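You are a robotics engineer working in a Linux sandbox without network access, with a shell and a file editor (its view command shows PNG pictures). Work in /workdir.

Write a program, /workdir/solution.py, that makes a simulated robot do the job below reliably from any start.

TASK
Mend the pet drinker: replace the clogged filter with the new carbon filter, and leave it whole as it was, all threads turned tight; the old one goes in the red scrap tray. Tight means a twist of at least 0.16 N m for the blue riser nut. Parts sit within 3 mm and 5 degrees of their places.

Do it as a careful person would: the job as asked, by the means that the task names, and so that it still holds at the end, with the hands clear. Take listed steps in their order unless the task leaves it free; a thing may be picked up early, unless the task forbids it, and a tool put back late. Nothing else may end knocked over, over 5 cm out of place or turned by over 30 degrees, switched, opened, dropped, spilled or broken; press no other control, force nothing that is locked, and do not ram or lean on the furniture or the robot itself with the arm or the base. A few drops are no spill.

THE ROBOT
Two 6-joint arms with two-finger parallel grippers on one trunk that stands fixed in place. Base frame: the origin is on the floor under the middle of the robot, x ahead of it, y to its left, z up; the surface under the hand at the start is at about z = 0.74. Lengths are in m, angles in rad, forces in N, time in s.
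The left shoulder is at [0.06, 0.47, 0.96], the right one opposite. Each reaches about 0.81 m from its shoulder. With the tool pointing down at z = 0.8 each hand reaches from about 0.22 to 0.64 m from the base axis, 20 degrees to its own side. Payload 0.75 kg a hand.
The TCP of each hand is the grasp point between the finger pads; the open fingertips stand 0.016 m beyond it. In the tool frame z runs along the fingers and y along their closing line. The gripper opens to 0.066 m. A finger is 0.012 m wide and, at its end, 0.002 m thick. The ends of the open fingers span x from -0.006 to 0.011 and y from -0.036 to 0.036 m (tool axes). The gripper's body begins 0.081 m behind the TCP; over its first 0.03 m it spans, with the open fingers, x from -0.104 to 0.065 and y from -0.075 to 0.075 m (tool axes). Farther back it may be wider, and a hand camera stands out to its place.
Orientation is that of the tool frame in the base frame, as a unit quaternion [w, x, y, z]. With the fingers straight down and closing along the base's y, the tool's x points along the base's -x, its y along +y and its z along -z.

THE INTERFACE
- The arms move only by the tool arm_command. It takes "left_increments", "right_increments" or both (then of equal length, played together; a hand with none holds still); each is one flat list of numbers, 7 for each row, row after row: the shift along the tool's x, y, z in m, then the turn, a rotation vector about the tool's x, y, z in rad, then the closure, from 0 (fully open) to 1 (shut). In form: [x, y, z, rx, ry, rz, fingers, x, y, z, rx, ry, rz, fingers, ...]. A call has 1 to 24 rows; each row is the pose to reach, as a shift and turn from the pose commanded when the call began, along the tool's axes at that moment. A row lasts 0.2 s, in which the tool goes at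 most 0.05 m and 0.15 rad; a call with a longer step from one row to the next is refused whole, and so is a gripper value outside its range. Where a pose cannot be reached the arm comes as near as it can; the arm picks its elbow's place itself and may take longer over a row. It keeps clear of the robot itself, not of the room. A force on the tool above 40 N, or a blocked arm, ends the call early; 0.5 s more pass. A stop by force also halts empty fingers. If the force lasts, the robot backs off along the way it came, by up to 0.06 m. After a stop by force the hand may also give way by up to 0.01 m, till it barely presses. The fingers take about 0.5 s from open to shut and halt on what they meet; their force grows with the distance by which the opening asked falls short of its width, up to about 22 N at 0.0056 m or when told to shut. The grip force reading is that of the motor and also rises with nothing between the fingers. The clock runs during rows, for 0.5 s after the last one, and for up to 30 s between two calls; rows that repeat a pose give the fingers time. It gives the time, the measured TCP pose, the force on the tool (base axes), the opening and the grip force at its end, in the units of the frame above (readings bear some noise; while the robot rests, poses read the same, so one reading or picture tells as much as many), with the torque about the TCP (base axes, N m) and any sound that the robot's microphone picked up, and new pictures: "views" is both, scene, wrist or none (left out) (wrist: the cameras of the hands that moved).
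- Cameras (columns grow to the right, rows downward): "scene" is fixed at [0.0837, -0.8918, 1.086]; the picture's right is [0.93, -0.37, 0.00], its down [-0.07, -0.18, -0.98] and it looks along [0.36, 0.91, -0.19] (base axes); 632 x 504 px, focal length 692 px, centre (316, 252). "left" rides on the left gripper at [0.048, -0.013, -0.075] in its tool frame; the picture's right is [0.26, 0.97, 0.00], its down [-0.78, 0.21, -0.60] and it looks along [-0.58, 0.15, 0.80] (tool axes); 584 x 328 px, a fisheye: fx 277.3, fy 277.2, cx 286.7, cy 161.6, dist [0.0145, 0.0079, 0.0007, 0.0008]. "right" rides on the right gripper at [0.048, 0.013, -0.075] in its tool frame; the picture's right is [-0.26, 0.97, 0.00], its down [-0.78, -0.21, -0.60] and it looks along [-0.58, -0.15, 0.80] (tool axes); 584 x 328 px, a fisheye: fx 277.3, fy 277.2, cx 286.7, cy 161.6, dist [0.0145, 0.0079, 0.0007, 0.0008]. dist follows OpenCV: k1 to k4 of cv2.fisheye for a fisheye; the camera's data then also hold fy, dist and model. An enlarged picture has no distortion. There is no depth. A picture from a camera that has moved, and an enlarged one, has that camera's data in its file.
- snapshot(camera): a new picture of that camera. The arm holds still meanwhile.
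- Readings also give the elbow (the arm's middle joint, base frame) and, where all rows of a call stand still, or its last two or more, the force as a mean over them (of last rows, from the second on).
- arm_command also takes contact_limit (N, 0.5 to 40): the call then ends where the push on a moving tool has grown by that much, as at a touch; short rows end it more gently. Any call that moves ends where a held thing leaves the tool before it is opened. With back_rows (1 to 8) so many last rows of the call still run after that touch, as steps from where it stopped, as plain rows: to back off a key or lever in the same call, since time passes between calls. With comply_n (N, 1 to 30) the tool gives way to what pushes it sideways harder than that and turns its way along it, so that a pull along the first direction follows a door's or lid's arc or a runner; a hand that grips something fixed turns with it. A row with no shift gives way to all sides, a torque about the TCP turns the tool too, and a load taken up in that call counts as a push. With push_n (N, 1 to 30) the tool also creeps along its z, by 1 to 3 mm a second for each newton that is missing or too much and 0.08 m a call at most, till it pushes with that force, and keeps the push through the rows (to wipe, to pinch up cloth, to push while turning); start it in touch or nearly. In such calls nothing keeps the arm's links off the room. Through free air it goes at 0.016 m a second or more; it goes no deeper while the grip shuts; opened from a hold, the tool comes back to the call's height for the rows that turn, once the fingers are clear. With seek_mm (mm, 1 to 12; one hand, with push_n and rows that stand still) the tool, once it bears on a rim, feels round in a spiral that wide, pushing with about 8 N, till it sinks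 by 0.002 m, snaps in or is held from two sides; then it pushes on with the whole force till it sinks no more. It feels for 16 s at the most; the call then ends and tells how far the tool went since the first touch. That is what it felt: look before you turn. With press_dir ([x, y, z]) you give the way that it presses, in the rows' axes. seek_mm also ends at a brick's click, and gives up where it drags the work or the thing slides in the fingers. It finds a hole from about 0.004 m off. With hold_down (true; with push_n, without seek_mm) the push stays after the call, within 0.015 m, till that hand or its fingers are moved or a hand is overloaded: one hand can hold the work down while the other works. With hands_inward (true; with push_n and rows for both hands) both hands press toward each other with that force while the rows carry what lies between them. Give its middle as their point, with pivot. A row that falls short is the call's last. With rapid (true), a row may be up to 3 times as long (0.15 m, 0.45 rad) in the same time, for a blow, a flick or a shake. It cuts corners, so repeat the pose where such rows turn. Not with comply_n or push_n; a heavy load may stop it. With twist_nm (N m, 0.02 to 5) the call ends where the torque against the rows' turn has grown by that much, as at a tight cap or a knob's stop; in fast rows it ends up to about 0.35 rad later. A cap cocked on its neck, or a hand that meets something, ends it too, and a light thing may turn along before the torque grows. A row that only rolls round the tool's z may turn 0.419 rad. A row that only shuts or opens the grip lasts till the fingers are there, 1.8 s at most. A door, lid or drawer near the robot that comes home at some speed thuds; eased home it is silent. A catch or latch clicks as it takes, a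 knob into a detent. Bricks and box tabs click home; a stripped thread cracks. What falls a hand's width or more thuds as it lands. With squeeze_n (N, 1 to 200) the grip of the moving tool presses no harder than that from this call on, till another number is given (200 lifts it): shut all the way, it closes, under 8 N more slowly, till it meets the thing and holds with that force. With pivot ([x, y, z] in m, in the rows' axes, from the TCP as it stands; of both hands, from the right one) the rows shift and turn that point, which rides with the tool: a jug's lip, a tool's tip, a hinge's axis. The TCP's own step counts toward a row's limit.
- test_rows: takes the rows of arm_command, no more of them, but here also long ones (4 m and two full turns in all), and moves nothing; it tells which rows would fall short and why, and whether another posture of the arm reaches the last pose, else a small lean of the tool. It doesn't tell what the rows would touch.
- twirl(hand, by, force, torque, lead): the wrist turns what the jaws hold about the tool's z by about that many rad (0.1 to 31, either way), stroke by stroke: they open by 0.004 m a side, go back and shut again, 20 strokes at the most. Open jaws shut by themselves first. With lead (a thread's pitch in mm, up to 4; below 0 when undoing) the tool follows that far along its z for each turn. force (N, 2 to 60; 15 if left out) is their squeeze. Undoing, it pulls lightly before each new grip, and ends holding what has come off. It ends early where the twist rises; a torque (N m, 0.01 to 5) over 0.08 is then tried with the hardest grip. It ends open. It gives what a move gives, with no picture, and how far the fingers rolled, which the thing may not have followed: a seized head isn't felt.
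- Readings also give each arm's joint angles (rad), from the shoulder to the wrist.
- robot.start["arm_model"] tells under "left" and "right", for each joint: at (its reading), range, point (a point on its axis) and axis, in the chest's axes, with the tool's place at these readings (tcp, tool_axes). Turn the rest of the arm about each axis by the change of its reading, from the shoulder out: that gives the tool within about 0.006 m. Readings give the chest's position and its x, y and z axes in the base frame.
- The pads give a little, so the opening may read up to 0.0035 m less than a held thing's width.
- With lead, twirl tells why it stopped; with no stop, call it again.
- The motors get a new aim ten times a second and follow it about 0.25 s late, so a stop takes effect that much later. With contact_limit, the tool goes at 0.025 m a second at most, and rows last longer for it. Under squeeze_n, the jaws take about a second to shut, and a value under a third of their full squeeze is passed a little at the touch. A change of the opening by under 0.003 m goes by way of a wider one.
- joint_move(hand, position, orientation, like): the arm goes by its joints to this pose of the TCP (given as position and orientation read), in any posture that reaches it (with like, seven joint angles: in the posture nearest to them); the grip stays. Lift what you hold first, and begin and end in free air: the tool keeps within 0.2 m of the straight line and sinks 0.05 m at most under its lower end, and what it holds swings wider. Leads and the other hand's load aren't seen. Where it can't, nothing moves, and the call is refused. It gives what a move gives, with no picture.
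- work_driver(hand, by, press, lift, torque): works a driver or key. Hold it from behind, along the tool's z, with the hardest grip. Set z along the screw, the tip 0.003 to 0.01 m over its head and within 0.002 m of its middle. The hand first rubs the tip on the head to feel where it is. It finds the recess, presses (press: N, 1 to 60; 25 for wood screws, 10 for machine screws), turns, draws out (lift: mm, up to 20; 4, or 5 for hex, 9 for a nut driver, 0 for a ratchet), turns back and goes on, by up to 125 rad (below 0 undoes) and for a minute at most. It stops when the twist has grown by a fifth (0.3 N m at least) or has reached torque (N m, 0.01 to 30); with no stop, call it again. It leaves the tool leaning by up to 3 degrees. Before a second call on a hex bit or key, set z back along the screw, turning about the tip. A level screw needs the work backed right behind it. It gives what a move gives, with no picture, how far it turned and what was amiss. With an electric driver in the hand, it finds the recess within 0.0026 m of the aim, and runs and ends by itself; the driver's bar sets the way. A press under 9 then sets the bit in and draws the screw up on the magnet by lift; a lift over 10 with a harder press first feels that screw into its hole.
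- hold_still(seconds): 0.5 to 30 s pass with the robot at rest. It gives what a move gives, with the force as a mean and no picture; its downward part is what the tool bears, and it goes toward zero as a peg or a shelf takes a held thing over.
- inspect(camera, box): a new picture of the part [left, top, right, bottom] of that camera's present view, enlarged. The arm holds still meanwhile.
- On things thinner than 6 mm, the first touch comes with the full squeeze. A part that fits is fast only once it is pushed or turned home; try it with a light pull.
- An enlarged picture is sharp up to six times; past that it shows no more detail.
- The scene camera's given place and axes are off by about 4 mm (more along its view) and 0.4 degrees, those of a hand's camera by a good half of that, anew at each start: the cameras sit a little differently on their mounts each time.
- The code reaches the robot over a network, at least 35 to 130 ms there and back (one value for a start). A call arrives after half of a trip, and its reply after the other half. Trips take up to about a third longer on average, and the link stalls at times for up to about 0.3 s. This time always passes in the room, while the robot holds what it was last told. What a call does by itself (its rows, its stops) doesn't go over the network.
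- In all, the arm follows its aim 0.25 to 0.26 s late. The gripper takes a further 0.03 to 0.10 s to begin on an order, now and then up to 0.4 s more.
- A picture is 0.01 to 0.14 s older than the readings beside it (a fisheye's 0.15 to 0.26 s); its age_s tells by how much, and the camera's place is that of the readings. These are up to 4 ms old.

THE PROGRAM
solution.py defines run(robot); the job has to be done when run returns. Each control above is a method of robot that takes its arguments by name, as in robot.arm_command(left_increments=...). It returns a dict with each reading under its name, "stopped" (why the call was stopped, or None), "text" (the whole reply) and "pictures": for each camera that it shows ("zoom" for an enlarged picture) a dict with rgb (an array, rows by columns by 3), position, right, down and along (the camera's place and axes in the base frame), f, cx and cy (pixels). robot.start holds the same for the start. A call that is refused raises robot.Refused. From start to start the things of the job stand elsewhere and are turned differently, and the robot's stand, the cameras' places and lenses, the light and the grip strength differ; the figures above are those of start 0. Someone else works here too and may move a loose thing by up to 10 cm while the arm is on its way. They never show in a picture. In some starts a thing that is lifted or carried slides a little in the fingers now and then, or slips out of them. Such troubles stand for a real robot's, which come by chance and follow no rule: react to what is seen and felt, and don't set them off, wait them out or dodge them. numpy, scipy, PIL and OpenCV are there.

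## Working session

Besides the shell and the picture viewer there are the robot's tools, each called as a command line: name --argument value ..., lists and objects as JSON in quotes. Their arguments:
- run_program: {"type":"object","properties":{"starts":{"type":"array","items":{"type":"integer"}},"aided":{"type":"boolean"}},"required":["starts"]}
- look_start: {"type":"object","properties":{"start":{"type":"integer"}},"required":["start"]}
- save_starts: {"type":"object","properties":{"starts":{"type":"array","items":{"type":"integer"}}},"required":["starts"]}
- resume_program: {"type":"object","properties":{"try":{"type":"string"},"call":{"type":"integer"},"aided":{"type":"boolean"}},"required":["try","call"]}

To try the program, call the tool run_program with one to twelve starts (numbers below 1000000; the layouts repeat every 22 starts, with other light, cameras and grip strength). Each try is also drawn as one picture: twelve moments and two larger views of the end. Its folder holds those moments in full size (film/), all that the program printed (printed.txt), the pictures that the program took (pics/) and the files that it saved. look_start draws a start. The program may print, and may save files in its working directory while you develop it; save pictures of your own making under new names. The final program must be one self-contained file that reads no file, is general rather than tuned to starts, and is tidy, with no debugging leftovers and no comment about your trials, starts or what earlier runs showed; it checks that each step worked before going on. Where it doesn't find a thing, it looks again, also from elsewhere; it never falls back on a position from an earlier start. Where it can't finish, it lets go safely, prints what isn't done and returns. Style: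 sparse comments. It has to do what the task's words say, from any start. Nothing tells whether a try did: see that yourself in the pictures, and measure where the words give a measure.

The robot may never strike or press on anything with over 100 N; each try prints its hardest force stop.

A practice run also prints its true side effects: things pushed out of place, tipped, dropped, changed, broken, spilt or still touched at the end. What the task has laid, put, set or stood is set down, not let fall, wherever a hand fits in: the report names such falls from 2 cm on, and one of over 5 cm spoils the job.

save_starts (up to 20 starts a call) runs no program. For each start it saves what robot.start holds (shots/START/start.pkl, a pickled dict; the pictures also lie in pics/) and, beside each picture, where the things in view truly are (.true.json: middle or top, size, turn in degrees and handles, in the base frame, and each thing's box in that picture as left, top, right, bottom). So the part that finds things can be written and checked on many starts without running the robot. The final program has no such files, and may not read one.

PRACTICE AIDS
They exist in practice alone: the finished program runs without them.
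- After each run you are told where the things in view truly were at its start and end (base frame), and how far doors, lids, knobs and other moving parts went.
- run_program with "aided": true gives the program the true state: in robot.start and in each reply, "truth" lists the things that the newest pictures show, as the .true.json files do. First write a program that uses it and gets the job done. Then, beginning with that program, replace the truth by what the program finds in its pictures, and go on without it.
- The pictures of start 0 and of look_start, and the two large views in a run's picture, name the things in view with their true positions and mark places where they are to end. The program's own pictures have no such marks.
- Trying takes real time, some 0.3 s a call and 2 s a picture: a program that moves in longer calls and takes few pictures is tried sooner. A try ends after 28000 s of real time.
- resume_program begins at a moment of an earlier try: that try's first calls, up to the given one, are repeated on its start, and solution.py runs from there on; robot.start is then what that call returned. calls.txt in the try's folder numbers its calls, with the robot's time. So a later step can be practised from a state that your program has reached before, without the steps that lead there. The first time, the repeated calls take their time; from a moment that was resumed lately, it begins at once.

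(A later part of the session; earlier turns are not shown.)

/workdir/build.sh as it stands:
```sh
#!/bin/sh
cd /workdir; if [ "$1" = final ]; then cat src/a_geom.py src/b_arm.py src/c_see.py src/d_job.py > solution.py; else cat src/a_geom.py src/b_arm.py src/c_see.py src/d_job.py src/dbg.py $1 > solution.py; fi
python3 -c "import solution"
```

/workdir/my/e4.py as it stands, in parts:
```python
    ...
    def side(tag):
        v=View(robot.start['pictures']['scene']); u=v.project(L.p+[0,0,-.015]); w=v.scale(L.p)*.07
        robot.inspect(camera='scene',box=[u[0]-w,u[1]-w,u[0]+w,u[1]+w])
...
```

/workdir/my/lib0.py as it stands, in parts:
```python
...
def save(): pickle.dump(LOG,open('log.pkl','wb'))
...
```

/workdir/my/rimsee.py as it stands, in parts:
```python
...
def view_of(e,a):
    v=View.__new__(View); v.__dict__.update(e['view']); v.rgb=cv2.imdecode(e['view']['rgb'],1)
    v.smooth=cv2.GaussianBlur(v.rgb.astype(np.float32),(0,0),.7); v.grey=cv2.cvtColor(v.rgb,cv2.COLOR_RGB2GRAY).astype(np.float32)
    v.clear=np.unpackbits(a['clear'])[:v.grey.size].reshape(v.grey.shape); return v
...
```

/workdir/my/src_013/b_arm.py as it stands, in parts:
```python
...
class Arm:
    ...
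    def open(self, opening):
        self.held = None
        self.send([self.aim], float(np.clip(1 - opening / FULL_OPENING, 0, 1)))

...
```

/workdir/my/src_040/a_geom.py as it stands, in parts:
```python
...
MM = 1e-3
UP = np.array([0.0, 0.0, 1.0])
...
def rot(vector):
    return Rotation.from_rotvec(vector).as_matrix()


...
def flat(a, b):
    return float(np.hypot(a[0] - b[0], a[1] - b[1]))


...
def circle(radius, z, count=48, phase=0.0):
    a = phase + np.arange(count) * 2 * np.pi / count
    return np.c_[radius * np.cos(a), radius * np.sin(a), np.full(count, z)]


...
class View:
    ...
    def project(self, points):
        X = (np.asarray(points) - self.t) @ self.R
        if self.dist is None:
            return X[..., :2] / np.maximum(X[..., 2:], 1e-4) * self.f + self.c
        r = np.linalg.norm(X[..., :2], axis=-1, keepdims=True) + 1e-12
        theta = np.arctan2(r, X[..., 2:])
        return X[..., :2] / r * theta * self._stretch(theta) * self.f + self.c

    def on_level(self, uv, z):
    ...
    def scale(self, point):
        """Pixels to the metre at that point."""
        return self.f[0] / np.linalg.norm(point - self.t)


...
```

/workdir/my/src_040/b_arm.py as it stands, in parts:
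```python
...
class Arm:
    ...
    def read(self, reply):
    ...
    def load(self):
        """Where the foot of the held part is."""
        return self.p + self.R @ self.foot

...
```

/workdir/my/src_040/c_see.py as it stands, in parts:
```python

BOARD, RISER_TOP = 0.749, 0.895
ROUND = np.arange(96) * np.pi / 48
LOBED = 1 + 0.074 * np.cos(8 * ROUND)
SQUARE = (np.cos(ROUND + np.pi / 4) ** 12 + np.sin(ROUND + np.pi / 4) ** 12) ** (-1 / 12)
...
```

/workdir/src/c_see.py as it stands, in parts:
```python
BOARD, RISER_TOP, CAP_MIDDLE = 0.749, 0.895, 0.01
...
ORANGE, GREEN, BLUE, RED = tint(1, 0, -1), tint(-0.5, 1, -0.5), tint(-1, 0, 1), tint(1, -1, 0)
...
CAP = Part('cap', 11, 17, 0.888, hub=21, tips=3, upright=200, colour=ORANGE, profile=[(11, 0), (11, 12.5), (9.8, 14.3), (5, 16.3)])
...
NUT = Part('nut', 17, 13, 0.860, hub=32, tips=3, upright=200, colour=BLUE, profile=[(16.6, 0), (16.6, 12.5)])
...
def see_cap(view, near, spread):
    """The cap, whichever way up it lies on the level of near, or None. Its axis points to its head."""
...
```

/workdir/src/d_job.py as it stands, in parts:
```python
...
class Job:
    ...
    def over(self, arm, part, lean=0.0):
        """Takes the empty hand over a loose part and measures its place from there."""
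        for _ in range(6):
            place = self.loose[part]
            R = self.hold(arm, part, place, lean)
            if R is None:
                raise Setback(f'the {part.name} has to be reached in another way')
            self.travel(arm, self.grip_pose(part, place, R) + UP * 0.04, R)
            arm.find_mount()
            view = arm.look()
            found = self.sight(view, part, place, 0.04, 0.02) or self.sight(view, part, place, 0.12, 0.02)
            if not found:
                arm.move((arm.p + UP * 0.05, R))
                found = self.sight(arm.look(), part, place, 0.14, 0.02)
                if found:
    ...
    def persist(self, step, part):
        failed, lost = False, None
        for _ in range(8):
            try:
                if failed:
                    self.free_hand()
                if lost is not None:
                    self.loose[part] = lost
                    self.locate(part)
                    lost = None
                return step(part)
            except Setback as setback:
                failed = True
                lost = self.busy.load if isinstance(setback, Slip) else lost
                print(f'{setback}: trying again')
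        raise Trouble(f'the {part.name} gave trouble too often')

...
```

```bash
cd /workdir && cat src/dbg.py; grep -n -E "READY|TRIAL|trying" runs/042_start66048/trace.txt | head -20; wc -l runs/042_start66048/trace.txt
```

```text
import pickle, time, traceback, functools
np.set_printoptions(precision=1, suppress=True, linewidth=200)
LOG, TRUTH, OUT, NOW = [], {}, [], dict(n=0, t=0, tag='')
NAMES = {'cap': 'orange spout cap', 'leaf': 'green leaf spout', 'nut': 'blue riser nut', 'dish': 'white drinking dish', 'sieve': 'steel hair sieve', 'clogged filter': 'clogged filter', 'new filter': 'carbon filter', 'tank': 'pet drinker tank', 'tray': 'red scrap tray'}
def say(*a):
    OUT.append('%3d %4.0f ' % (NOW['n'], NOW['t']) + ' '.join(str(x) for x in a))
    open('trace.txt', 'a').write(OUT[-1] + '\n')
class Spy:
    def __init__(self, robot):
        self._r = robot; self.start = robot.start; self.Refused = robot.Refused
        self.note(robot.start)
    def note(self, r):
        for t in r.get('truth', []) or []: TRUTH[t['name']] = t
        NOW['t'] = r.get('time', NOW['t'])
    def __getattr__(self, name):
        f = getattr(self._r, name)
        def call(**kw):
            r = f(**kw); NOW['n'] += 1; self.note(r)
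            extra = [l for l in r['text'].split('\n') if not l.startswith(('time:', 'left_', 'right_', 'chest', 'left joints allow', 'right joints allow')) and 'times; it has an f' not in l and l.strip() and not l.startswith(('stops so far', 'stopped in'))]
            if extra or r.get('stopped'): say('   !!', r.get('stopped'), ' / '.join(extra))
            if name == 'arm_command':
                s = 'left' if 'left_increments' in kw else 'right'
                say('      .', s[0], len(kw[s + '_increments']) // 7, np.array(r[s + '_position']) * 1e3, 'j7 %.2f op %.1f' % (r[s + '_joint angles'][6], r[s + '_opening'] * 1e3), 'F', r[s + '_ft_force'], 'Tz', r[s + '_ft_torque'][2])
            return r
        return call
_see = see
def see(view, part, near, spread=0.015, rise=0.012):
    t = time.process_time(); f = _see(view, part, near, spread, rise); T = TRUTH.get(NAMES[part.name])
    if NOW.get('rgb') is not view.rgb:
        NOW['rgb'] = view.rgb
        LOG.append(dict(n=NOW['n'], tag=NOW['tag'], view=dict({k: v for k, v in view.__dict__.items() if k not in ('grey', 'smooth', 'clear')}, rgb=cv2.imencode('.webp', view.rgb, [cv2.IMWRITE_WEBP_QUALITY, 97])[1]), asks=[]))
    LOG[-1]['asks'].append(dict(part=part.name, near=np.array(near), spread=spread, rise=rise, clear=np.packbits(view.clear), found=f and dict(f.__dict__), truth=T))
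    say('    see', part.name, np.array(near) * 1e3, f and ((f.p - near) * 1e3, np.degrees(f.axis[:2]), 'yaw %.1f sup %.2f' % (np.degrees(f.yaw), f.support)), T and (T.get('centre'), T.get('yaw'), T.get('tilt')), '%.1fs' % (time.process_time() - t))
    return f
def _wrap(cls, name, depth):
    f = getattr(cls, name)
    def g(self, *a, **k):
        say(' ' * depth + name, *[x.name if isinstance(x, Part) else x.side if isinstance(x, Arm) else np.round(x, 3).tolist() if isinstance(x, (float, np.ndarray)) and np.ndim(x) < 2 else '' for x in a])
        if depth == 0: NOW['tag'] = name + ' ' + (a[0].name if a else '')
        try: return f(self, *a, **k)
        except Trouble as e:
            say(' ' * depth + 'TROUBLE in', name, e); raise
    g.__name__ = name; setattr(cls, name, g)
for _n in 'survey remove scrap fit free_hand'.split(): _wrap(Job, _n, 0)
for _n in 'right_cap search locate over over_tank let_go over_tray pass_on park press_cap work_in draw_off lay_in_tray grip set_down slip_on unscrew tighten cinch regrip_nut'.split(): _wrap(Job, _n, 2)
_persist = Job.persist
def persist(self, step, part):
    state = {k: v for k, v in self.__dict__.items() if k not in ('robot', 'left', 'right', 'busy', 'stack', 'loose', 'yaws', 'to_do')}
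    pickle.dump(dict(job=state, to_do=[(f.__name__, p.name) for f, p in self.to_do], busy=self.busy.side, stack=[p.name for p in self.stack], loose={p.name: v for p, v in self.loose.items()}, yaws={p.name: v for p, v in self.yaws.items()},
        arms={a.side: {k: v for k, v in a.__dict__.items() if k not in ('robot', 'lens')} for a in (self.left, self.right)}),
        open('state_%d_%s_%s.pkl' % (NOW['n'], getattr(step, '__name__', ''), part.name.split()[0]), 'wb'))
    return _persist(self, step, part)
Job.persist = persist
_run = run
def run(robot):
    try: _run(Spy(robot))
    except Trouble as e: print('TROUBLE', e)
    except Exception: say(traceback.format_exc()); print(traceback.format_exc()[-700:])
    finally:
        pickle.dump(LOG, open('log.pkl', 'wb'))
50: 36   73 TRIAL 1
100: 72  132 READY
258:183  315 TRIAL 2
327:233  409 READY
464:327  571 TRIAL 1
517:364  637 READY
575 runs/042_start66048/trace.txt
```

```bash
cd /workdir && sed -n 100,400p runs/042_start66048/trace.txt | grep -v "      \. " | cut -c1-220
```

```text
 72  132 READY
 72  132 fit cap
 72  132   right_cap
 72  132   over left cap
 74  136     see cap [386.5 294.2 749. ] (array([-3.5,  3.2,  0. ]), array([-43.9,  36.8]), 'yaw 0.0 sup 0.83') ([0.385, 0.296, 0.76], 56.0, 96) 0.0s
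 74  136   grip left cap [0.383, 0.297, 0.75] 
 79  145   let_go left 0.818
 82  148   over left cap
 84  151     see cap [399.1 341.3 749. ] (array([-1. , -1.5,  0. ]), array([  0. , -57.3]), 'yaw 0.0 sup 0.75') ([0.397, 0.341, 0.76], 5.0, 96) 0.0s
 84  151   grip left cap [0.398, 0.34, 0.75] 
 88  156   TROUBLE in grip the fingers did not close on the cap
 88  156   TROUBLE in right_cap the fingers did not close on the cap
 88  156 TROUBLE in fit the fingers did not close on the cap
 88  156 free_hand
 90  158 fit cap
 90  158   right_cap
 90  158   over left cap
 92  162     see cap [398.1 339.7 749. ] (array([-6.9,  4.9,  0. ]), array([24.2, 51.9]), 'yaw 0.0 sup 0.73') ([0.389, 0.342, 0.76], -26.0, 96) 0.1s
 92  162   grip left cap [0.391, 0.345, 0.75] 
 98  170   let_go left 0.82
101  173   over left cap
104  181     see cap [399.1 341.3 749. ] (array([-0.7, -5.6,  0. ]), array([ -5. , -57.1]), 'yaw 0.0 sup 0.84') ([0.397, 0.336, 0.76], -9.0, 96) 0.0s
104  181   grip left cap [0.398, 0.336, 0.75] 
111  194   let_go left 0.819
114  198   over left cap
116  200     see cap [399.1 341.3 749. ] (array([ 3.3, -3.9,  0. ]), array([ 0. , 57.3]), 'yaw 0.0 sup 0.81') ([0.401, 0.338, 0.76], 174.0, 96) 0.0s
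116  200   grip left cap [0.402, 0.337, 0.75] 
122  208   let_go left 0.819
125  212   over left cap
128  220     see cap [399.1 341.3 749. ] (array([0.1, 0.7, 0. ]), array([ 0. , 57.3]), 'yaw 0.0 sup 0.82') ([0.398, 0.342, 0.76], -180.0, 96) 0.1s
128  220   grip left cap [0.399, 0.342, 0.75] 
135  231   let_go left 0.815
138  235   over left cap
140  238     see cap [399.1 341.3 749. ] (array([ 7.6, -7.1, -1.9]), array([-0.1, -0.1]), 'yaw 326.2 sup 0.98') ([0.405, 0.333, 0.757], -172.0, 0) 0.1s
140  238   over_tank
143  247     see dish [430.1  50.6 843. ] (array([-1.1,  0.7, -0.3]), array([ 0.1, -0.1]), 'yaw 0.5 sup 1.00') ([0.43, 0.052, 0.851], -90.0, 0) 0.1s
143  247   over left cap 0.0
146  256     see cap [406.7 334.2 749. ] (array([-1. , -1.6,  2.5]), array([-0.,  0.]), 'yaw -74.8 sup 1.00') ([0.405, 0.333, 0.757], -172.0, 0) 0.1s
146  256   grip left cap [0.406, 0.333, 0.75] 
152  263     see cap [406.3 332.7 770.6] (array([ 0.5,  0.5, -2.3]), array([-0., -0.]), 'yaw 7.4 sup 1.00') ([0.406, 0.333, 0.777], -172.0, 0) 0.1s
152  263   slip_on cap 
155  271     see cap [429.4  53.  899.5] (array([ 0.1,  0.1, -0.5]), array([-0., -0.]), 'yaw -16.0 sup 1.00') ([0.43, 0.054, 0.908], -170.0, 1) 0.1s
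155  271     see dish [429.   51.4 843. ] (array([ 0.3, -0.1, -0.2]), array([ 0., -0.]), 'yaw 0.6 sup 1.00') ([0.43, 0.052, 0.851], -90.0, 0) 0.0s
155  271   work_in 0.895 [0.0, 0.0]
157  282   press_cap
159  284    !! None heard: snap
160  285   let_go left 0.935
163  288   over_tank
164  288     see dish [429.2  51.2 843. ] (array([-0.2,  0.4, -0.2]), array([ 0.1, -0. ]), 'yaw 0.5 sup 1.00') ([0.43, 0.052, 0.851], -90.0, 0) 0.1s
164  288     see cap [429.   51.6 891. ] (array([-1. , -0.4, -1.1]), array([-0.,  0.]), 'yaw -23.1 sup 0.96') ([0.43, 0.052, 0.896], -170.0, 0) 0.1s
164  288 remove cap
164  288   over_tank
165  288     see dish [429.   51.6 843. ] (array([-0. ,  0. , -0.2]), array([ 0., -0.]), 'yaw 0.5 sup 1.00') ([0.43, 0.052, 0.851], -90.0, 0) 0.1s
165  288     see cap [429.   51.6 893. ] (array([-1.7, -0.6, -1.4]), array([-0.,  0.]), 'yaw -65.4 sup 0.93') ([0.43, 0.052, 0.896], -170.0, 0) 0.0s
165  288   grip left cap [0.429, 0.052, 0.888] 
173  297    !! None heard: pop
173  297   draw_off
174  299   park left
174  299   set_down left [0.318, 0.38, 0.749] 
177  309     see cap [317.5 376.2 791.6] (array([ 0.4,  0.1, -1.3]), array([-0.,  0.]), 'yaw 38.9 sup 1.00') ([0.316, 0.377, 0.8], -171.0, 2) 0.1s
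179  312   let_go left 0.808
183  315     see cap [318.1 379.5 749. ] (array([ 1. , -0.3, -2.9]), array([-0.,  0.]), 'yaw -31.6 sup 1.00') ([0.317, 0.379, 0.757], -171.0, 0) 0.1s
183  315 TRIAL 2
183  315   over left cap
185  317     see cap [319.2 379.2 749. ] (array([-2.1, -0.7,  2.2]), array([-0.,  0.]), 'yaw -76.6 sup 1.00') ([0.317, 0.379, 0.757], -171.0, 0) 0.1s
185  317   grip left cap [0.317, 0.378, 0.75] 
191  327    !! stopped in row 6 (left hand): the force on the tool changed by as much as was asked; the commanded pose now lies on the row's line, as far along as the tool got 
191  327   let_go left 0.821
194  330   over left cap -0.6
196  335     see cap [399.1 341.3 749. ] (array([6.6, 4.3, 0.5]), array([-0.1, -0.1]), 'yaw -36.6 sup 1.00') ([0.4, 0.342, 0.757], -169.0, 0) 0.1s
196  335   grip left cap [0.406, 0.346, 0.751] 
201  345   let_go left 0.819
204  349   over left cap
207  355     see cap [399.1 341.3 749. ] (array([ 8.2, -0.8,  0. ]), array([  0. , -57.3]), 'yaw 0.0 sup 0.81') ([0.406, 0.341, 0.76], 176.0, 96) 0.1s
207  355   over left cap -0.6
209  360     see cap [407.3 340.5 749. ] (array([4.3, 3.8, 0. ]), array([  5. , -57.1]), 'yaw 0.0 sup 0.80') ([0.406, 0.341, 0.76], 176.0, 96) 0.0s
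209  360   grip left cap [0.412, 0.344, 0.75] 
215  371   let_go left 0.818
218  375   over left cap
221  384     see cap [399.1 341.3 749. ] (array([ 4.9, -4.9,  0. ]), array([ 0., -0.]), 'yaw 0.0 sup 0.87') ([0.403, 0.338, 0.757], 151.0, 180) 0.1s
221  384   over left cap
223  389     see cap [404.  336.4 749. ] (array([-0.4,  1.2,  0. ]), array([ 0., -0.]), 'yaw 0.0 sup 0.89') ([0.403, 0.338, 0.757], 151.0, 180) 0.1s
223  389   grip left cap [0.404, 0.338, 0.749] 
228  400   let_go left 0.819
231  404   locate cap
231  404   search cap [0.439, 0.305, 0.749] 
233  409     see cap [438.9 305.  749. ] (array([2.4, 0.9, 0. ]), array([ 0., -0.]), 'yaw 0.0 sup 0.84') ([0.439, 0.307, 0.757], 37.0, 180) 0.1s
233  409     see cap [429.   51.6 846. ] None ([0.439, 0.307, 0.757], 37.0, 180) 0.0s
233  409 READY
233  409 fit cap
233  409   right_cap
233  409   over left cap
235  412     see cap [441.4 305.9 749. ] (array([-1. ,  1.6,  0. ]), array([ 0., -0.]), 'yaw 0.0 sup 0.87') ([0.439, 0.307, 0.757], 37.0, 180) 0.0s
235  412   grip left cap [0.44, 0.307, 0.75] 
241  424   let_go left 0.82
244  427   over left cap
246  432     see cap [399.1 341.3 749. ] (array([1. , 1.5, 0. ]), array([ 0., -0.]), 'yaw 0.0 sup 0.89') ([0.398, 0.342, 0.757], -53.0, 180) 0.0s
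246  432   over left cap -0.6
248  437     see cap [400.1 342.7 749. ] (array([3.5, 3.8, 0. ]), array([ 0., -0.]), 'yaw 0.0 sup 0.88') ([0.398, 0.342, 0.757], -53.0, 180) 0.1s
248  437   grip left cap [0.404, 0.346, 0.75] 
258  452   let_go left 0.819
261  455   over left cap
264  462     see cap [399.1 341.3 749. ] (array([3.4, 0.6, 0. ]), array([ 0. , 57.3]), 'yaw 0.0 sup 0.81') ([0.401, 0.341, 0.76], -9.0, 97) 0.1s
264  462   grip left cap [0.402, 0.342, 0.75] 
268  467   TROUBLE in grip the fingers did not close on the cap
268  467   TROUBLE in right_cap the fingers did not close on the cap
268  467 TROUBLE in fit the fingers did not close on the cap
268  467 free_hand
270  470 fit cap
270  470   right_cap
270  470   over left cap
272  474     see cap [402.4 341.9 749. ] (array([0. , 1.2, 0. ]), array([ 5. , 57.1]), 'yaw 0.0 sup 0.82') ([0.401, 0.343, 0.76], -6.0, 96) 0.0s
272  474   grip left cap [0.402, 0.343, 0.75] 
278  484   let_go left 0.814
281  488   over left cap
283  492     see cap [399.1 341.3 749. ] (array([ 6. , -7.8, -1.7]), array([-0.1, -0. ]), 'yaw 33.1 sup 0.98') ([0.404, 0.332, 0.757], 19.0, 0) 0.1s
283  492   over_tank
```

```bash
cd /workdir && for d in runs/042_*; do grep -n -B7 "TROUBLE in grip" $d/trace.txt | cut -c1-200; echo; done; sed -n 1,60p src/c_see.py
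```

```text
117- 83  151       . l 13 [399.1 342.3 808.4] j7 -0.40 op 65.3 F [0.4, 0.5, 1.4] Tz -0.06
118- 84  151     see cap [399.1 341.3 749. ] (array([-1. , -1.5,  0. ]), array([  0. , -57.3]), 'yaw 0.0 sup 0.75') ([0.397, 0.341, 0.76], 5.0, 96) 0.0s
119- 84  151   grip left cap [0.398, 0.34, 0.75] 
120- 85  153       . l 4 [399.3 338.3 778.6] j7 -0.39 op 40.4 F [0.4, -0.2, 0.1] Tz 0.0
121- 86  154       . l 3 [398.9 338.8 770.8] j7 -0.40 op 40.4 F [-0.2, -0.7, 0.5] Tz 0.03
122- 87  155       . l 2 [397.3 339.7 771. ] j7 -0.40 op 40.4 F [-0.6, -0.5, 1.6] Tz -0.01
123- 88  156       . l 1 [397.2 339.8 770.9] j7 -0.40 op 16.0 F [0.8, -0.2, 1.3] Tz -0.01
124: 88  156   TROUBLE in grip the fingers did not close on the cap
--
367-263  462       . l 3 [398.7 340.  809.7] j7 0.30 op 65.9 F [-3.3, 0.3, 1.1] Tz 0.05
368-264  462     see cap [399.1 341.3 749. ] (array([3.4, 0.6, 0. ]), array([ 0. , 57.3]), 'yaw 0.0 sup 0.81') ([0.401, 0.341, 0.76], -9.0, 97) 0.1s
369-264  462   grip left cap [0.402, 0.342, 0.75] 
370-265  464       . l 5 [401.1 341.3 780.3] j7 0.29 op 40.7 F [0.6, -0.7, 2.6] Tz 0.02
371-266  465       . l 4 [401.4 341.3 771. ] j7 0.29 op 40.7 F [-1.7, 0.6, 1.1] Tz 0.0
372-267  466       . l 2 [403.  341.6 771. ] j7 0.29 op 40.7 F [-1.5, 0.1, 1.2] Tz -0.04
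373-268  467       . l 1 [404.  341.7 771.4] j7 0.29 op 15.8 F [-2.9, 0.5, 1.1] Tz -0.01
374:268  467   TROUBLE in grip the fingers did not close on the cap

344-252  431       . l 24 [497.9 489.7 809.5] j7 -0.02 op 65.6 F [-3.7, -0.1, 0.7] Tz 0.03
345-253  432       . l 2 [498.3 489.8 809.2] j7 -0.02 op 65.6 F [-4.3, 0.1, -0.1] Tz 0.02
346-254  432     see cap [500.3 490.3 749. ] (array([-4.5, 11. ,  0. ]), array([ 0. , 57.3]), 'yaw 0.0 sup 0.82') ([0.495, 0.501, 0.76], 168.0, 96) 0.0s
347-254  432   grip left cap [0.496, 0.501, 0.75] 
348-255  434       . l 5 [497.9 502.2 777.3] j7 -0.04 op 40.5 F [0.1, 0.7, 2.3] Tz -0.03
349-256  435       . l 3 [496.2 501.5 771.1] j7 -0.03 op 40.5 F [0.7, -0.4, 2.2] Tz 0.03
350-257  436       . l 1 [495.1 501.8 769.8] j7 -0.03 op 16.3 F [0.4, 0.2, 1.5] Tz 0.0
351:257  436   TROUBLE in grip the fingers did not close on the cap

354-255  463       . l 24 [398.9 492.6 806.6] j7 -0.07 op 65.7 F [-0.9, 0.4, 0.5] Tz 0.01
355-256  463       . l 1 [399.1 492.6 806.6] j7 -0.07 op 65.7 F [-3.1, -0.9, -0.4] Tz 0.01
356-257  463     see cap [400.8 492.8 749. ] (array([3.5, 2.8, 0. ]), array([-5. , 57.1]), 'yaw 0.0 sup 0.81') ([0.403, 0.495, 0.76], -172.0, 96) 0.0s
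357-257  463   grip left cap [0.404, 0.496, 0.75] 
358-258  465       . l 4 [403.8 496.  777.6] j7 -0.07 op 40.7 F [0.7, 0.2, 1.2] Tz 0.0
359-259  466       . l 3 [403.8 495.6 770.5] j7 -0.07 op 40.7 F [0.4, 0.7, 1.6] Tz -0.03
360-260  467       . l 1 [403.9 495.2 770.2] j7 -0.07 op 15.9 F [-0.8, 0.2, 9.7] Tz 0.03
361:260  467   TROUBLE in grip the fingers did not close on the cap



BOARD, RISER_TOP, CAP_MIDDLE = 0.749, 0.895, 0.01
ROUND = np.arange(96) * np.pi / 48
LOBED = 1 + 0.074 * np.cos(8 * ROUND)
SQUARE = (np.cos(ROUND + np.pi / 4) ** 12 + np.sin(ROUND + np.pi / 4) ** 12) ** (-1 / 12)


def tint(*weights):
    return lambda rgb: rgb @ np.array(weights, np.float32) / (rgb.sum(-1) + 40)


ORANGE, GREEN, BLUE, RED = tint(1, 0, -1), tint(-0.5, 1, -0.5), tint(-1, 0, 1), tint(1, -1, 0)


def whiteness(rgb):
    return 0.5 * np.log(cv2.morphologyEx(rgb.min(-1), cv2.MORPH_CLOSE, np.ones((5, 5), np.uint8)) + 60)


class Part:
    """A thing's shape. Lengths are given in mm and heights count from its foot.

    profile: radius and height of the rings that make its outline; swell: their shape, if not round
    marks: radius, height and number of each ring of dark marks; fold: how often its look repeats in a turn
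    hub: width where it is gripped; tips: height of the fingertips then
    hollow: radius within its rim; mouth: height of its bore's lower end
    """

    def __init__(self, name, radius, height, seat=BOARD, hollow=0, hub=0, tips=0, mouth=0, fold=0,
                 colour=None, edge=None, profile=(), swell=1, pattern=0, upright=5, marks=(), mark_size=0):
        self.name, self.seat, self.fold, self.upright = name, seat, fold, upright
        self.colour, self.edge = colour, edge or colour
        self.radius, self.height, self.hollow, self.hub, self.tips, self.mouth, self.pattern, self.mark_size = (
            np.array([radius, height, hollow, hub, tips, mouth, pattern, mark_size]) * MM)
        self.marks = [(r * MM, z * MM, count) for r, z, count in marks]
        self.rings = np.array([circle(r * MM * swell, z * MM, 96) for r, z in profile])


CAP = Part('cap', 11, 17, 0.888, hub=21, tips=3, upright=200, colour=ORANGE, profile=[(11, 0), (11, 12.5), (9.8, 14.3), (5, 16.3)])
LEAF = Part('leaf', 31, 14, 0.873, hub=23, tips=9.5, fold=8, colour=GREEN, profile=[(29, 0), (29, 3)], swell=LOBED, pattern=29)
NUT = Part('nut', 17, 13, 0.860, hub=32, tips=3, upright=200, colour=BLUE, profile=[(16.6, 0), (16.6, 12.5)])
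DISH = Part('dish', 87, 17, 0.843, hollow=76, hub=27, tips=8, fold=24, marks=[(66.6, 3, 24)], mark_size=8)
SIEVE = Part('sieve', 62, 22, 0.821, hub=25, tips=14, mouth=8, fold=6, mark_size=5,
             marks=[(22, 9, 12), (30, 8.3, 18), (38, 7.5, 24), (46, 6.5, 30)])
OLD = Part('clogged filter', 55, 22, 0.807, hub=25, tips=13.5, fold=6, colour=ORANGE, edge=whiteness,
           profile=[(55, 0), (55, 10)], pattern=49)
NEW = Part('new filter', 55, 22, 0.807, hub=25, tips=13.5, fold=6, colour=whiteness, profile=[(55, 0), (55, 10)], pattern=35)
TANK = Part('tank', 85, 85, upright=500, colour=BLUE, profile=[(83, 3), (85, 85)])
TRAY = Part('tray', 90, 30, hollow=65, fold=4, upright=300, colour=RED, profile=[(70, 0), (71, 30)], swell=SQUARE, pattern=84)


class Sighting:
    """Where a part's foot is, and how the part is turned."""

    def __init__(self, x, support):
        self.p, self.yaw, self.support = np.array(x[:3]), x[5], support
        self.axis = rot([x[3], x[4], 0])[:, 2]
        self.tilt = float(np.degrees(np.arccos(min(1.0, self.axis[2]))))
```

```bash
cd /workdir && cat my/capsee.py; cat my/zooms.py; sed -n 195,262p src/c_see.py
```

```text
import glob,json
from PIL import Image
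exec(open('my/rimsee.py').read().split("if __name__")[0])
np.set_printoptions(precision=1)
RATIO=0
def row(v,near,spread):
    global RATIO; RATIO=0
    f=see_cap(v,near,spread)
    return f and '%s az%.0f z%.0f miss %.2f ratio %.2f'%((f.p-near)[:2]*1e3,np.degrees(np.arctan2(f.axis[1],f.axis[0])),f.axis[2],2*(1-f.support),RATIO)
if __name__=='__main__':
  for r in sorted(glob.glob('runs/03[6-9]*')+glob.glob('runs/032*')+glob.glob('runs/027*')):
    try: L=pickle.load(open(r+'/log.pkl','rb'))
    except Exception: continue
    out=[]
    for e in L:
        a=e['asks'][0]
        if a['part']=='cap' and a['near'][2]==BOARD and a['found']: out.append(row(view_of(e,a),at(a['found']['p'],BOARD),.04))
    print(r[5:],*out[:3],sep=' | ')
  for n in 48,518,524,580,587,640,646:
    d=json.load(open('runs/041_start66059/pics/%03d_zoom.json'%n)); d['rgb']=np.array(Image.open('runs/041_start66059/pics/%03d_zoom.png'%n).convert('RGB'))
    print(n,row(View(d),np.array([.32,.38,BOARD]),.2))
import sys,glob
from PIL import Image,ImageDraw
r,lo,hi,cols,w=sys.argv[1],int(sys.argv[2]),int(sys.argv[3]),int(sys.argv[4]),int(sys.argv[5])
fs=[f for f in sorted(glob.glob('runs/%s/pics/*zoom.png'%r)) if lo<=int(f.split('/')[-1][:3])<=hi]
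h=w*23//36; out=Image.new('RGB',(cols*w,(len(fs)+cols-1)//cols*h))
for k,f in enumerate(fs):
    im=Image.open(f).convert('RGB').resize((w,h),Image.LANCZOS); ImageDraw.Draw(im).text((3,3),f.split('/')[-1][:3],fill='yellow'); out.paste(im,(k%cols*w,k//cols*h))
out.save('my/z.png')
        x = refine(misses, x, lambda y, yaw=x[5]: np.r_[(y[2:5] - [place[2], *tilt]) * firm, y[5] - yaw])
    close = np.abs(misses(x)) < 0.7 + (0.7 * MM + part.radius / 200) * view.scale(x[:3])
    return Sighting(x, close.sum() / max(seen.sum(), 36))


def soiled(view, filter_seen):
    """Tells whether a filter's pad is browner than its white rim."""
    tints = []
    for ring in circle(48 * MM, 9 * MM), circle(53 * MM, 10 * MM):
        uv = view.project(filter_seen.p + ring @ rot(np.cross(UP, filter_seen.axis)).T)
        tints.append(np.median(sample(ORANGE(view.smooth), uv)[view.shows(uv)]))
    return tints[0] - tints[1] > 0.06


def see_outline(view, part, near, spread):
    """Sightings of a part by its outline."""
    rgb = view.smooth
    edge = part.edge(rgb)
    places = [near] + likely_places(view, part, part.colour(rgb), near, spread)
    level = zip(chain(places, (best_match(view, part, edge, place) for place in places[:4])), repeat((0, 0)))
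    leaning = product(places[:3], circle(0.33, 0, 6)[:, :2]) if part.edge is whiteness and spread > 0.03 else ()
    for place, tilt in chain(level, leaning):
        found = fit_outline(view, part, edge, place, tilt)
        if found and 0.3 < found.support < 0.9:
            found = max(found, fit_outline(view, part, edge, at(found.p, near[2]), tilt) or found, key=lambda s: s.support)
        if found and part.edge is whiteness and soiled(view, found) != (part is OLD):
            continue
        yield found


def see_cap(view, near, spread):
    """The cap, whichever way up it lies on the level of near, or None. Its axis points to its head."""
    mask, ways = (ORANGE(view.smooth) > 0.2).astype(np.uint8), circle(1, 0)[:, :2]
    body, best, least = CAP.rings.reshape(-1, 3)[::2] - UP * CAP.height / 2, None, 0.7 * MM
    for contour in cv2.findContours(mask, cv2.RETR_LIST, cv2.CHAIN_APPROX_NONE)[0]:
        uv = contour[:, 0]
        middle = view.on_level(uv.mean(0), near[2] + CAP_MIDDLE)
        if len(uv) < 40 or flat(middle, near) > spread or not view.shows(uv).all():
            continue
        for turn in [(0, 0, 0), (np.pi, 0, 0), *circle(np.pi / 2, 0, 72)]:
            misses = (uv @ ways.T).max(0) - (view.project(body @ rot(turn).T + middle) @ ways.T).max(0)
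            shift = 2 * misses @ ways / len(ways)
            misses = (misses - ways @ shift) / view.scale(middle)
            miss = misses.std() + 0.25 * abs(misses.mean())
            if miss < least:
                place = view.on_level(view.project(middle) + shift, middle[2])
                best, least = np.r_[at(place, near[2]), turn], miss
    if best is not None and abs(rot(best[3:])[2, 2]) > 0.5:
        rings = best[:3] + [circle(r * MM, CAP.height) for r in (3.5, 8.5)]
        bore, rim = np.median(sample(view.smooth[..., 0], view.project(rings)), axis=1)
        best[3] = np.pi * (bore < 0.7 * rim)
    return None if best is None else Sighting(best, 1 - 0.5 * least / MM)


def see(view, part, near, spread=0.015, rise=0.012):
    """The part within spread of near and within rise of that height, or None."""
    near, enough, best = np.array(near, float), 0.62 if spread < 0.05 or part.marks else 0.75, None
    fallen = part is CAP and near[2] < NUT.seat and see_cap(view, near, spread)
    if fallen and fallen.tilt > 45:
        return fallen
    for found in (see_marks if part.marks else see_outline)(view, part, near, spread):
        if found and found.support > enough and flat(found.p, near) < spread + 0.005 and abs(found.p[2] - near[2]) < rise:
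            best, enough = found, found.support + 0.05
            if enough > 0.9:
                break
    return best
```

```bash
cd /workdir && cat > my/capcrop.py <<'E'
import glob,sys
from PIL import Image,ImageDraw
exec(open('my/rimsee.py').read().split("if __name__")[0])
tiles=[]
for r in sorted(glob.glob('runs/042*')):
    L=pickle.load(open(r+'/log.pkl','rb'))
    for e in L:
        a=e['asks'][0]
        if a['part']=='cap' and a['found'] and a['truth'] and 60<a['truth']['tilt']<120:
            v=view_of(e,a); f=a['found']; m=f['p']+UP*.01
            c=v.project(m); h=v.project(m+f['axis']*.016); s=int(v.scale(m)*.022)
            im=Image.fromarray(v.rgb.astype(np.uint8)); d=ImageDraw.Draw(im); d.line([*c,*h],fill='blue',width=1)
            t=im.crop((c[0]-s,c[1]-s,c[0]+s,c[1]+s)).resize((150,150),Image.LANCZOS)
            ImageDraw.Draw(t).text((2,2),'%s %d %.2f'%(r[-2:],e['n'],f['support']),fill='black'); tiles.append(t)
n=len(tiles); out=Image.new('RGB',(1350,150*((n+8)//9)))
for k,t in enumerate(tiles): out.paste(t,(k%9*150,k//9*150))
out.save('my/z.png'); print(n)
E
head -20 my/rimsee.py; python3 my/capcrop.py
```

```text
import sys,pickle,time
for f in ('a_geom','b_arm','c_see','d_job'): exec(compile(open('/workdir/src/%s.py'%f).read(),f,'exec'))
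np.set_printoptions(precision=0,suppress=True,linewidth=200)
def view_of(e,a):
    v=View.__new__(View); v.__dict__.update(e['view']); v.rgb=cv2.imdecode(e['view']['rgb'],1)
    v.smooth=cv2.GaussianBlur(v.rgb.astype(np.float32),(0,0),.7); v.grey=cv2.cvtColor(v.rgb,cv2.COLOR_RGB2GRAY).astype(np.float32)
    v.clear=np.unpackbits(a['clear'])[:v.grey.size].reshape(v.grey.shape); return v
if __name__=='__main__':
  for r in sys.argv[1:]:
    print('==',r); k=0
    for e in pickle.load(open('runs/%s/log.pkl'%r,'rb')):
        a=e['asks'][0]; T=a['truth']
        if a['part']!='clogged filter' or not T or not .77<T['centre'][2]<.795 or a['spread']<.03: continue
        v=view_of(e,a); out=[]
        for near in [a['near']]+[at(a['near'],BOARD+.03)]*(a['spread']==.2):
            t=time.process_time(); f=see(v,OLD,near,a['spread'],a['rise'])
            out+=[f and '%s t%.0f s%.2f'%((f.p+f.axis*.011-T['centre'])*1e3,f.tilt,f.support),'%.1fs'%(time.process_time()-t)]
        vis=v.shows(v.project(np.array(T['centre'])+circle(.055,0))).mean()
        if vis>.3 or any(out[::2]): k+=1; print(e['n'],a['spread'],'vis %.1f'%vis,'tilt',T['tilt'],'was',bool(a['found']),*out)
        if k>11: break
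48
```

View /workdir/my/z.png

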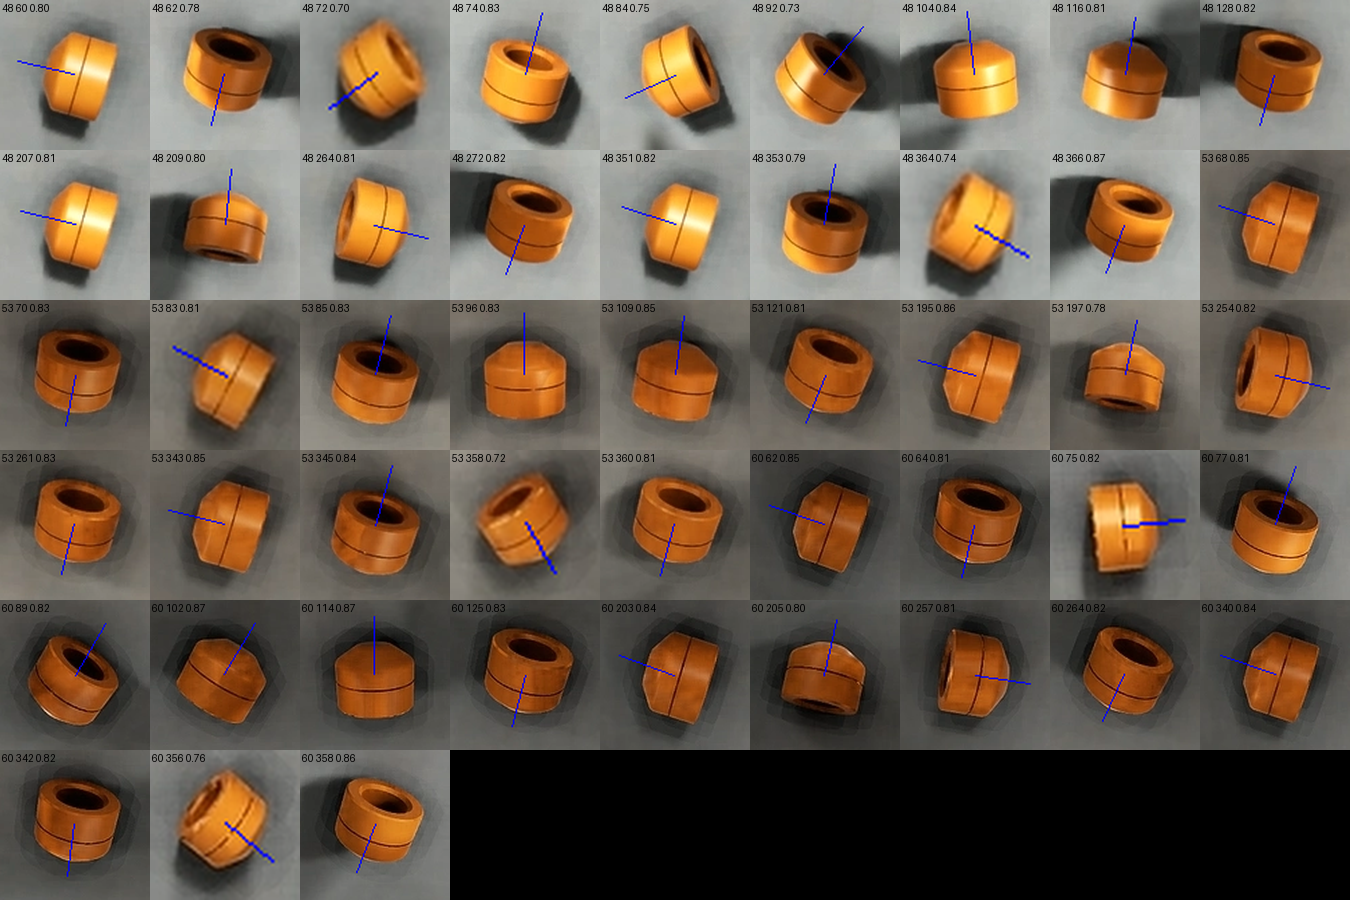

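```bash
cd /workdir && cat > my/capsign.py <<'E'
import glob,sys
exec(open('my/rimsee.py').read().split("if __name__")[0])
wrong={('48',74),('48',92),('48',353),('53',85),('53',345),('60',77),('60',89)}
def misses_of(view,near,tilt,prof):
    mask, ways = (ORANGE(view.smooth) > 0.2).astype(np.uint8), circle(1, 0)[:, :2]
    body=np.array([circle(r*MM,z*MM,48) for r,z in prof]).reshape(-1,3)-UP*CAP.height/2
    for contour in cv2.findContours(mask, cv2.RETR_EXTERNAL, cv2.CHAIN_APPROX_NONE)[0]:
        uv = contour[:, 0]
        middle = view.on_level(uv.mean(0), near[2] + CAP_MIDDLE)
        if len(uv) < 40 or flat(middle, near) > .01: continue
        out=[]
        for turn in [(0,0,0),(np.pi,0,0),*circle(tilt, 0, 72)]:
            m = (uv @ ways.T).max(0) - (view.project(body @ rot(turn).T + middle) @ ways.T).max(0)
            shift = 2 * m @ ways / len(ways)
            m = (m - ways @ shift) / view.scale(middle)
            out.append((m.std() + 0.25 * abs(m.mean()),rot(turn)[:,2]))
        return out
items=[]
for r in sorted(glob.glob('runs/042*')):
    for e in pickle.load(open(r+'/log.pkl','rb')):
        a=e['asks'][0]
        if a['part']=='cap' and a['found'] and a['truth'] and 60<a['truth']['tilt']<120:
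            items.append((r[-2:],e['n'],view_of(e,a),a['found']['p'],a['found']['axis']*(-1 if (r[-2:],e['n']) in wrong else 1)))
for prof in ([(11, 0), (11, 12.5), (9.8, 14.3), (5, 16.3)],[(11,0),(11,12.5),(5,16.3)],[(11,0),(11,12),(5,16.5)],[(11,0),(11,12.5),(4.5,17)]):
  for deg in 90,96,100:
    res=[]
    for s,n,v,p,ax in items:
        o=misses_of(v,p,np.radians(deg),prof)
        if o: res.append((min(m for m,a in o if a@ax>.8),min(m for m,a in o if a@ax<=.8)))
    res=np.array(res)*1e3
    print(prof,deg,len(res),'wrong',(res[:,0]>res[:,1]).sum(),'mean miss %.2f max %.2f'%(res[:,0].mean(),res[:,0].max()),'margins',['%.2f'%x for x in np.sort(res[:,1]-res[:,0])[:6]])
E
OMP_NUM_THREADS=1 python3 my/capsign.py
```

```text
[(11, 0), (11, 12.5), (9.8, 14.3), (5, 16.3)] 90 48 wrong 7 mean miss 0.40 max 0.63 margins ['-0.06', '-0.05', '-0.05', '-0.05', '-0.02', '-0.00']
[(11, 0), (11, 12.5), (9.8, 14.3), (5, 16.3)] 96 48 wrong 0 mean miss 0.33 max 0.56 margins ['0.12', '0.16', '0.17', '0.17', '0.17', '0.18']
[(11, 0), (11, 12.5), (9.8, 14.3), (5, 16.3)] 100 48 wrong 0 mean miss 0.38 max 0.57 margins ['0.11', '0.11', '0.15', '0.18', '0.18', '0.18']
[(11, 0), (11, 12.5), (5, 16.3)] 90 48 wrong 8 mean miss 0.42 max 0.68 margins ['-0.08', '-0.06', '-0.02', '-0.02', '-0.01', '-0.01']
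[(11, 0), (11, 12.5), (5, 16.3)] 96 48 wrong 1 mean miss 0.33 max 0.52 margins ['-0.00', '0.02', '0.10', '0.18', '0.21', '0.22']
[(11, 0), (11, 12.5), (5, 16.3)] 100 48 wrong 3 mean miss 0.32 max 0.55 margins ['-0.05', '-0.05', '-0.02', '0.03', '0.22', '0.22']
[(11, 0), (11, 12), (5, 16.5)] 90 48 wrong 0 mean miss 0.43 max 0.68 margins ['0.00', '0.00', '0.02', '0.06', '0.07', '0.07']
[(11, 0), (11, 12), (5, 16.5)] 96 48 wrong 0 mean miss 0.34 max 0.54 margins ['0.05', '0.10', '0.20', '0.22', '0.27', '0.29']
[(11, 0), (11, 12), (5, 16.5)] 100 48 wrong 2 mean miss 0.32 max 0.56 margins ['-0.11', '-0.09', '0.02', '0.07', '0.17', '0.19']
[(11, 0), (11, 12.5), (4.5, 17)] 90 48 wrong 0 mean miss 0.41 max 0.63 margins ['0.00', '0.00', '0.03', '0.07', '0.07', '0.07']
[(11, 0), (11, 12.5), (4.5, 17)] 96 48 wrong 0 mean miss 0.32 max 0.51 margins ['0.07', '0.11', '0.18', '0.20', '0.23', '0.24']
[(11, 0), (11, 12.5), (4.5, 17)] 100 48 wrong 0 mean miss 0.32 max 0.54 margins ['0.02', '0.04', '0.08', '0.15', '0.21', '0.25']
```

```bash
cd /workdir && python3 - <<'E'
import re
p='src/c_see.py'; s=open(p).read()
s=s.replace("BOARD, RISER_TOP, CAP_MIDDLE = 0.749, 0.895, 0.01\n","BOARD, RISER_TOP = 0.749, 0.895\nCAP_MIDDLE, CAP_TILT = 0.01, np.radians(96)  # How the cap lies on its side.\n")
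s=s.replace("*circle(np.pi / 2, 0, 72)]","*circle(CAP_TILT, 0, 72)]")
open(p,'w').write(s)
p='src/d_job.py'; s=open(p).read()
s=s.replace("""        for _ in range(6):
            place, R = self.over(arm, CAP)
            if self.cap_axis[2] > 0.5:
                return
""","""        for _ in range(8):
            place, R = self.over(arm, CAP)
            if self.cap_axis[2] > 0.5:
                return
            if abs(self.cap_axis @ R[:, 1]) > 0.3:
                continue
""")
open(p,'w').write(s)
E
cat > my/capfalse.py <<'E'
import glob,sys,collections
exec(open('my/rimsee.py').read().split("if __name__")[0])
C=collections.Counter()
for r in sorted(glob.glob('runs/0[234]*')):
    try: L=pickle.load(open(r+'/log.pkl','rb'))
    except Exception: continue
    for e in L:
        if 'asks' not in e: continue
        for a in e['asks']:
            if a['part']!='cap' or a['near'][2]>=NUT.seat or not a['found']: continue
            try: v=view_of(e,a)
            except Exception: continue
            T=a['truth']; t=T['tilt'] if T else a['found']['tilt']
            f=see_cap(v,a['near'],a['spread'])
            cls=lambda t:'up' if t<45 else 'side' if t<135 else 'down'
            key=('held' if a['spread']==.01 else 'search' if a['spread']>=.085 else 'over',cls(t),f and cls(f.tilt))
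            C[key]+=1
            if key[2] and key[1]!=key[2] or key[1]!='up' and not key[2]: print(r,e['n'],key,f and f.support,bool(T))
for k,v in sorted(C.items(),key=str): print(k,v)
E
OMP_NUM_THREADS=1 timeout 550 python3 my/capfalse.py
```

```text
('held', 'up', None) 291
('over', 'down', 'down') 15
('over', 'side', 'side') 42
('over', 'up', 'up') 321
('search', 'down', 'down') 3
('search', 'side', 'side') 6
('search', 'up', 'up') 6
('search', 'up', None) 6
```

```bash
cd /workdir && ./build.sh my/flip.py
```

```text
(no output)
```

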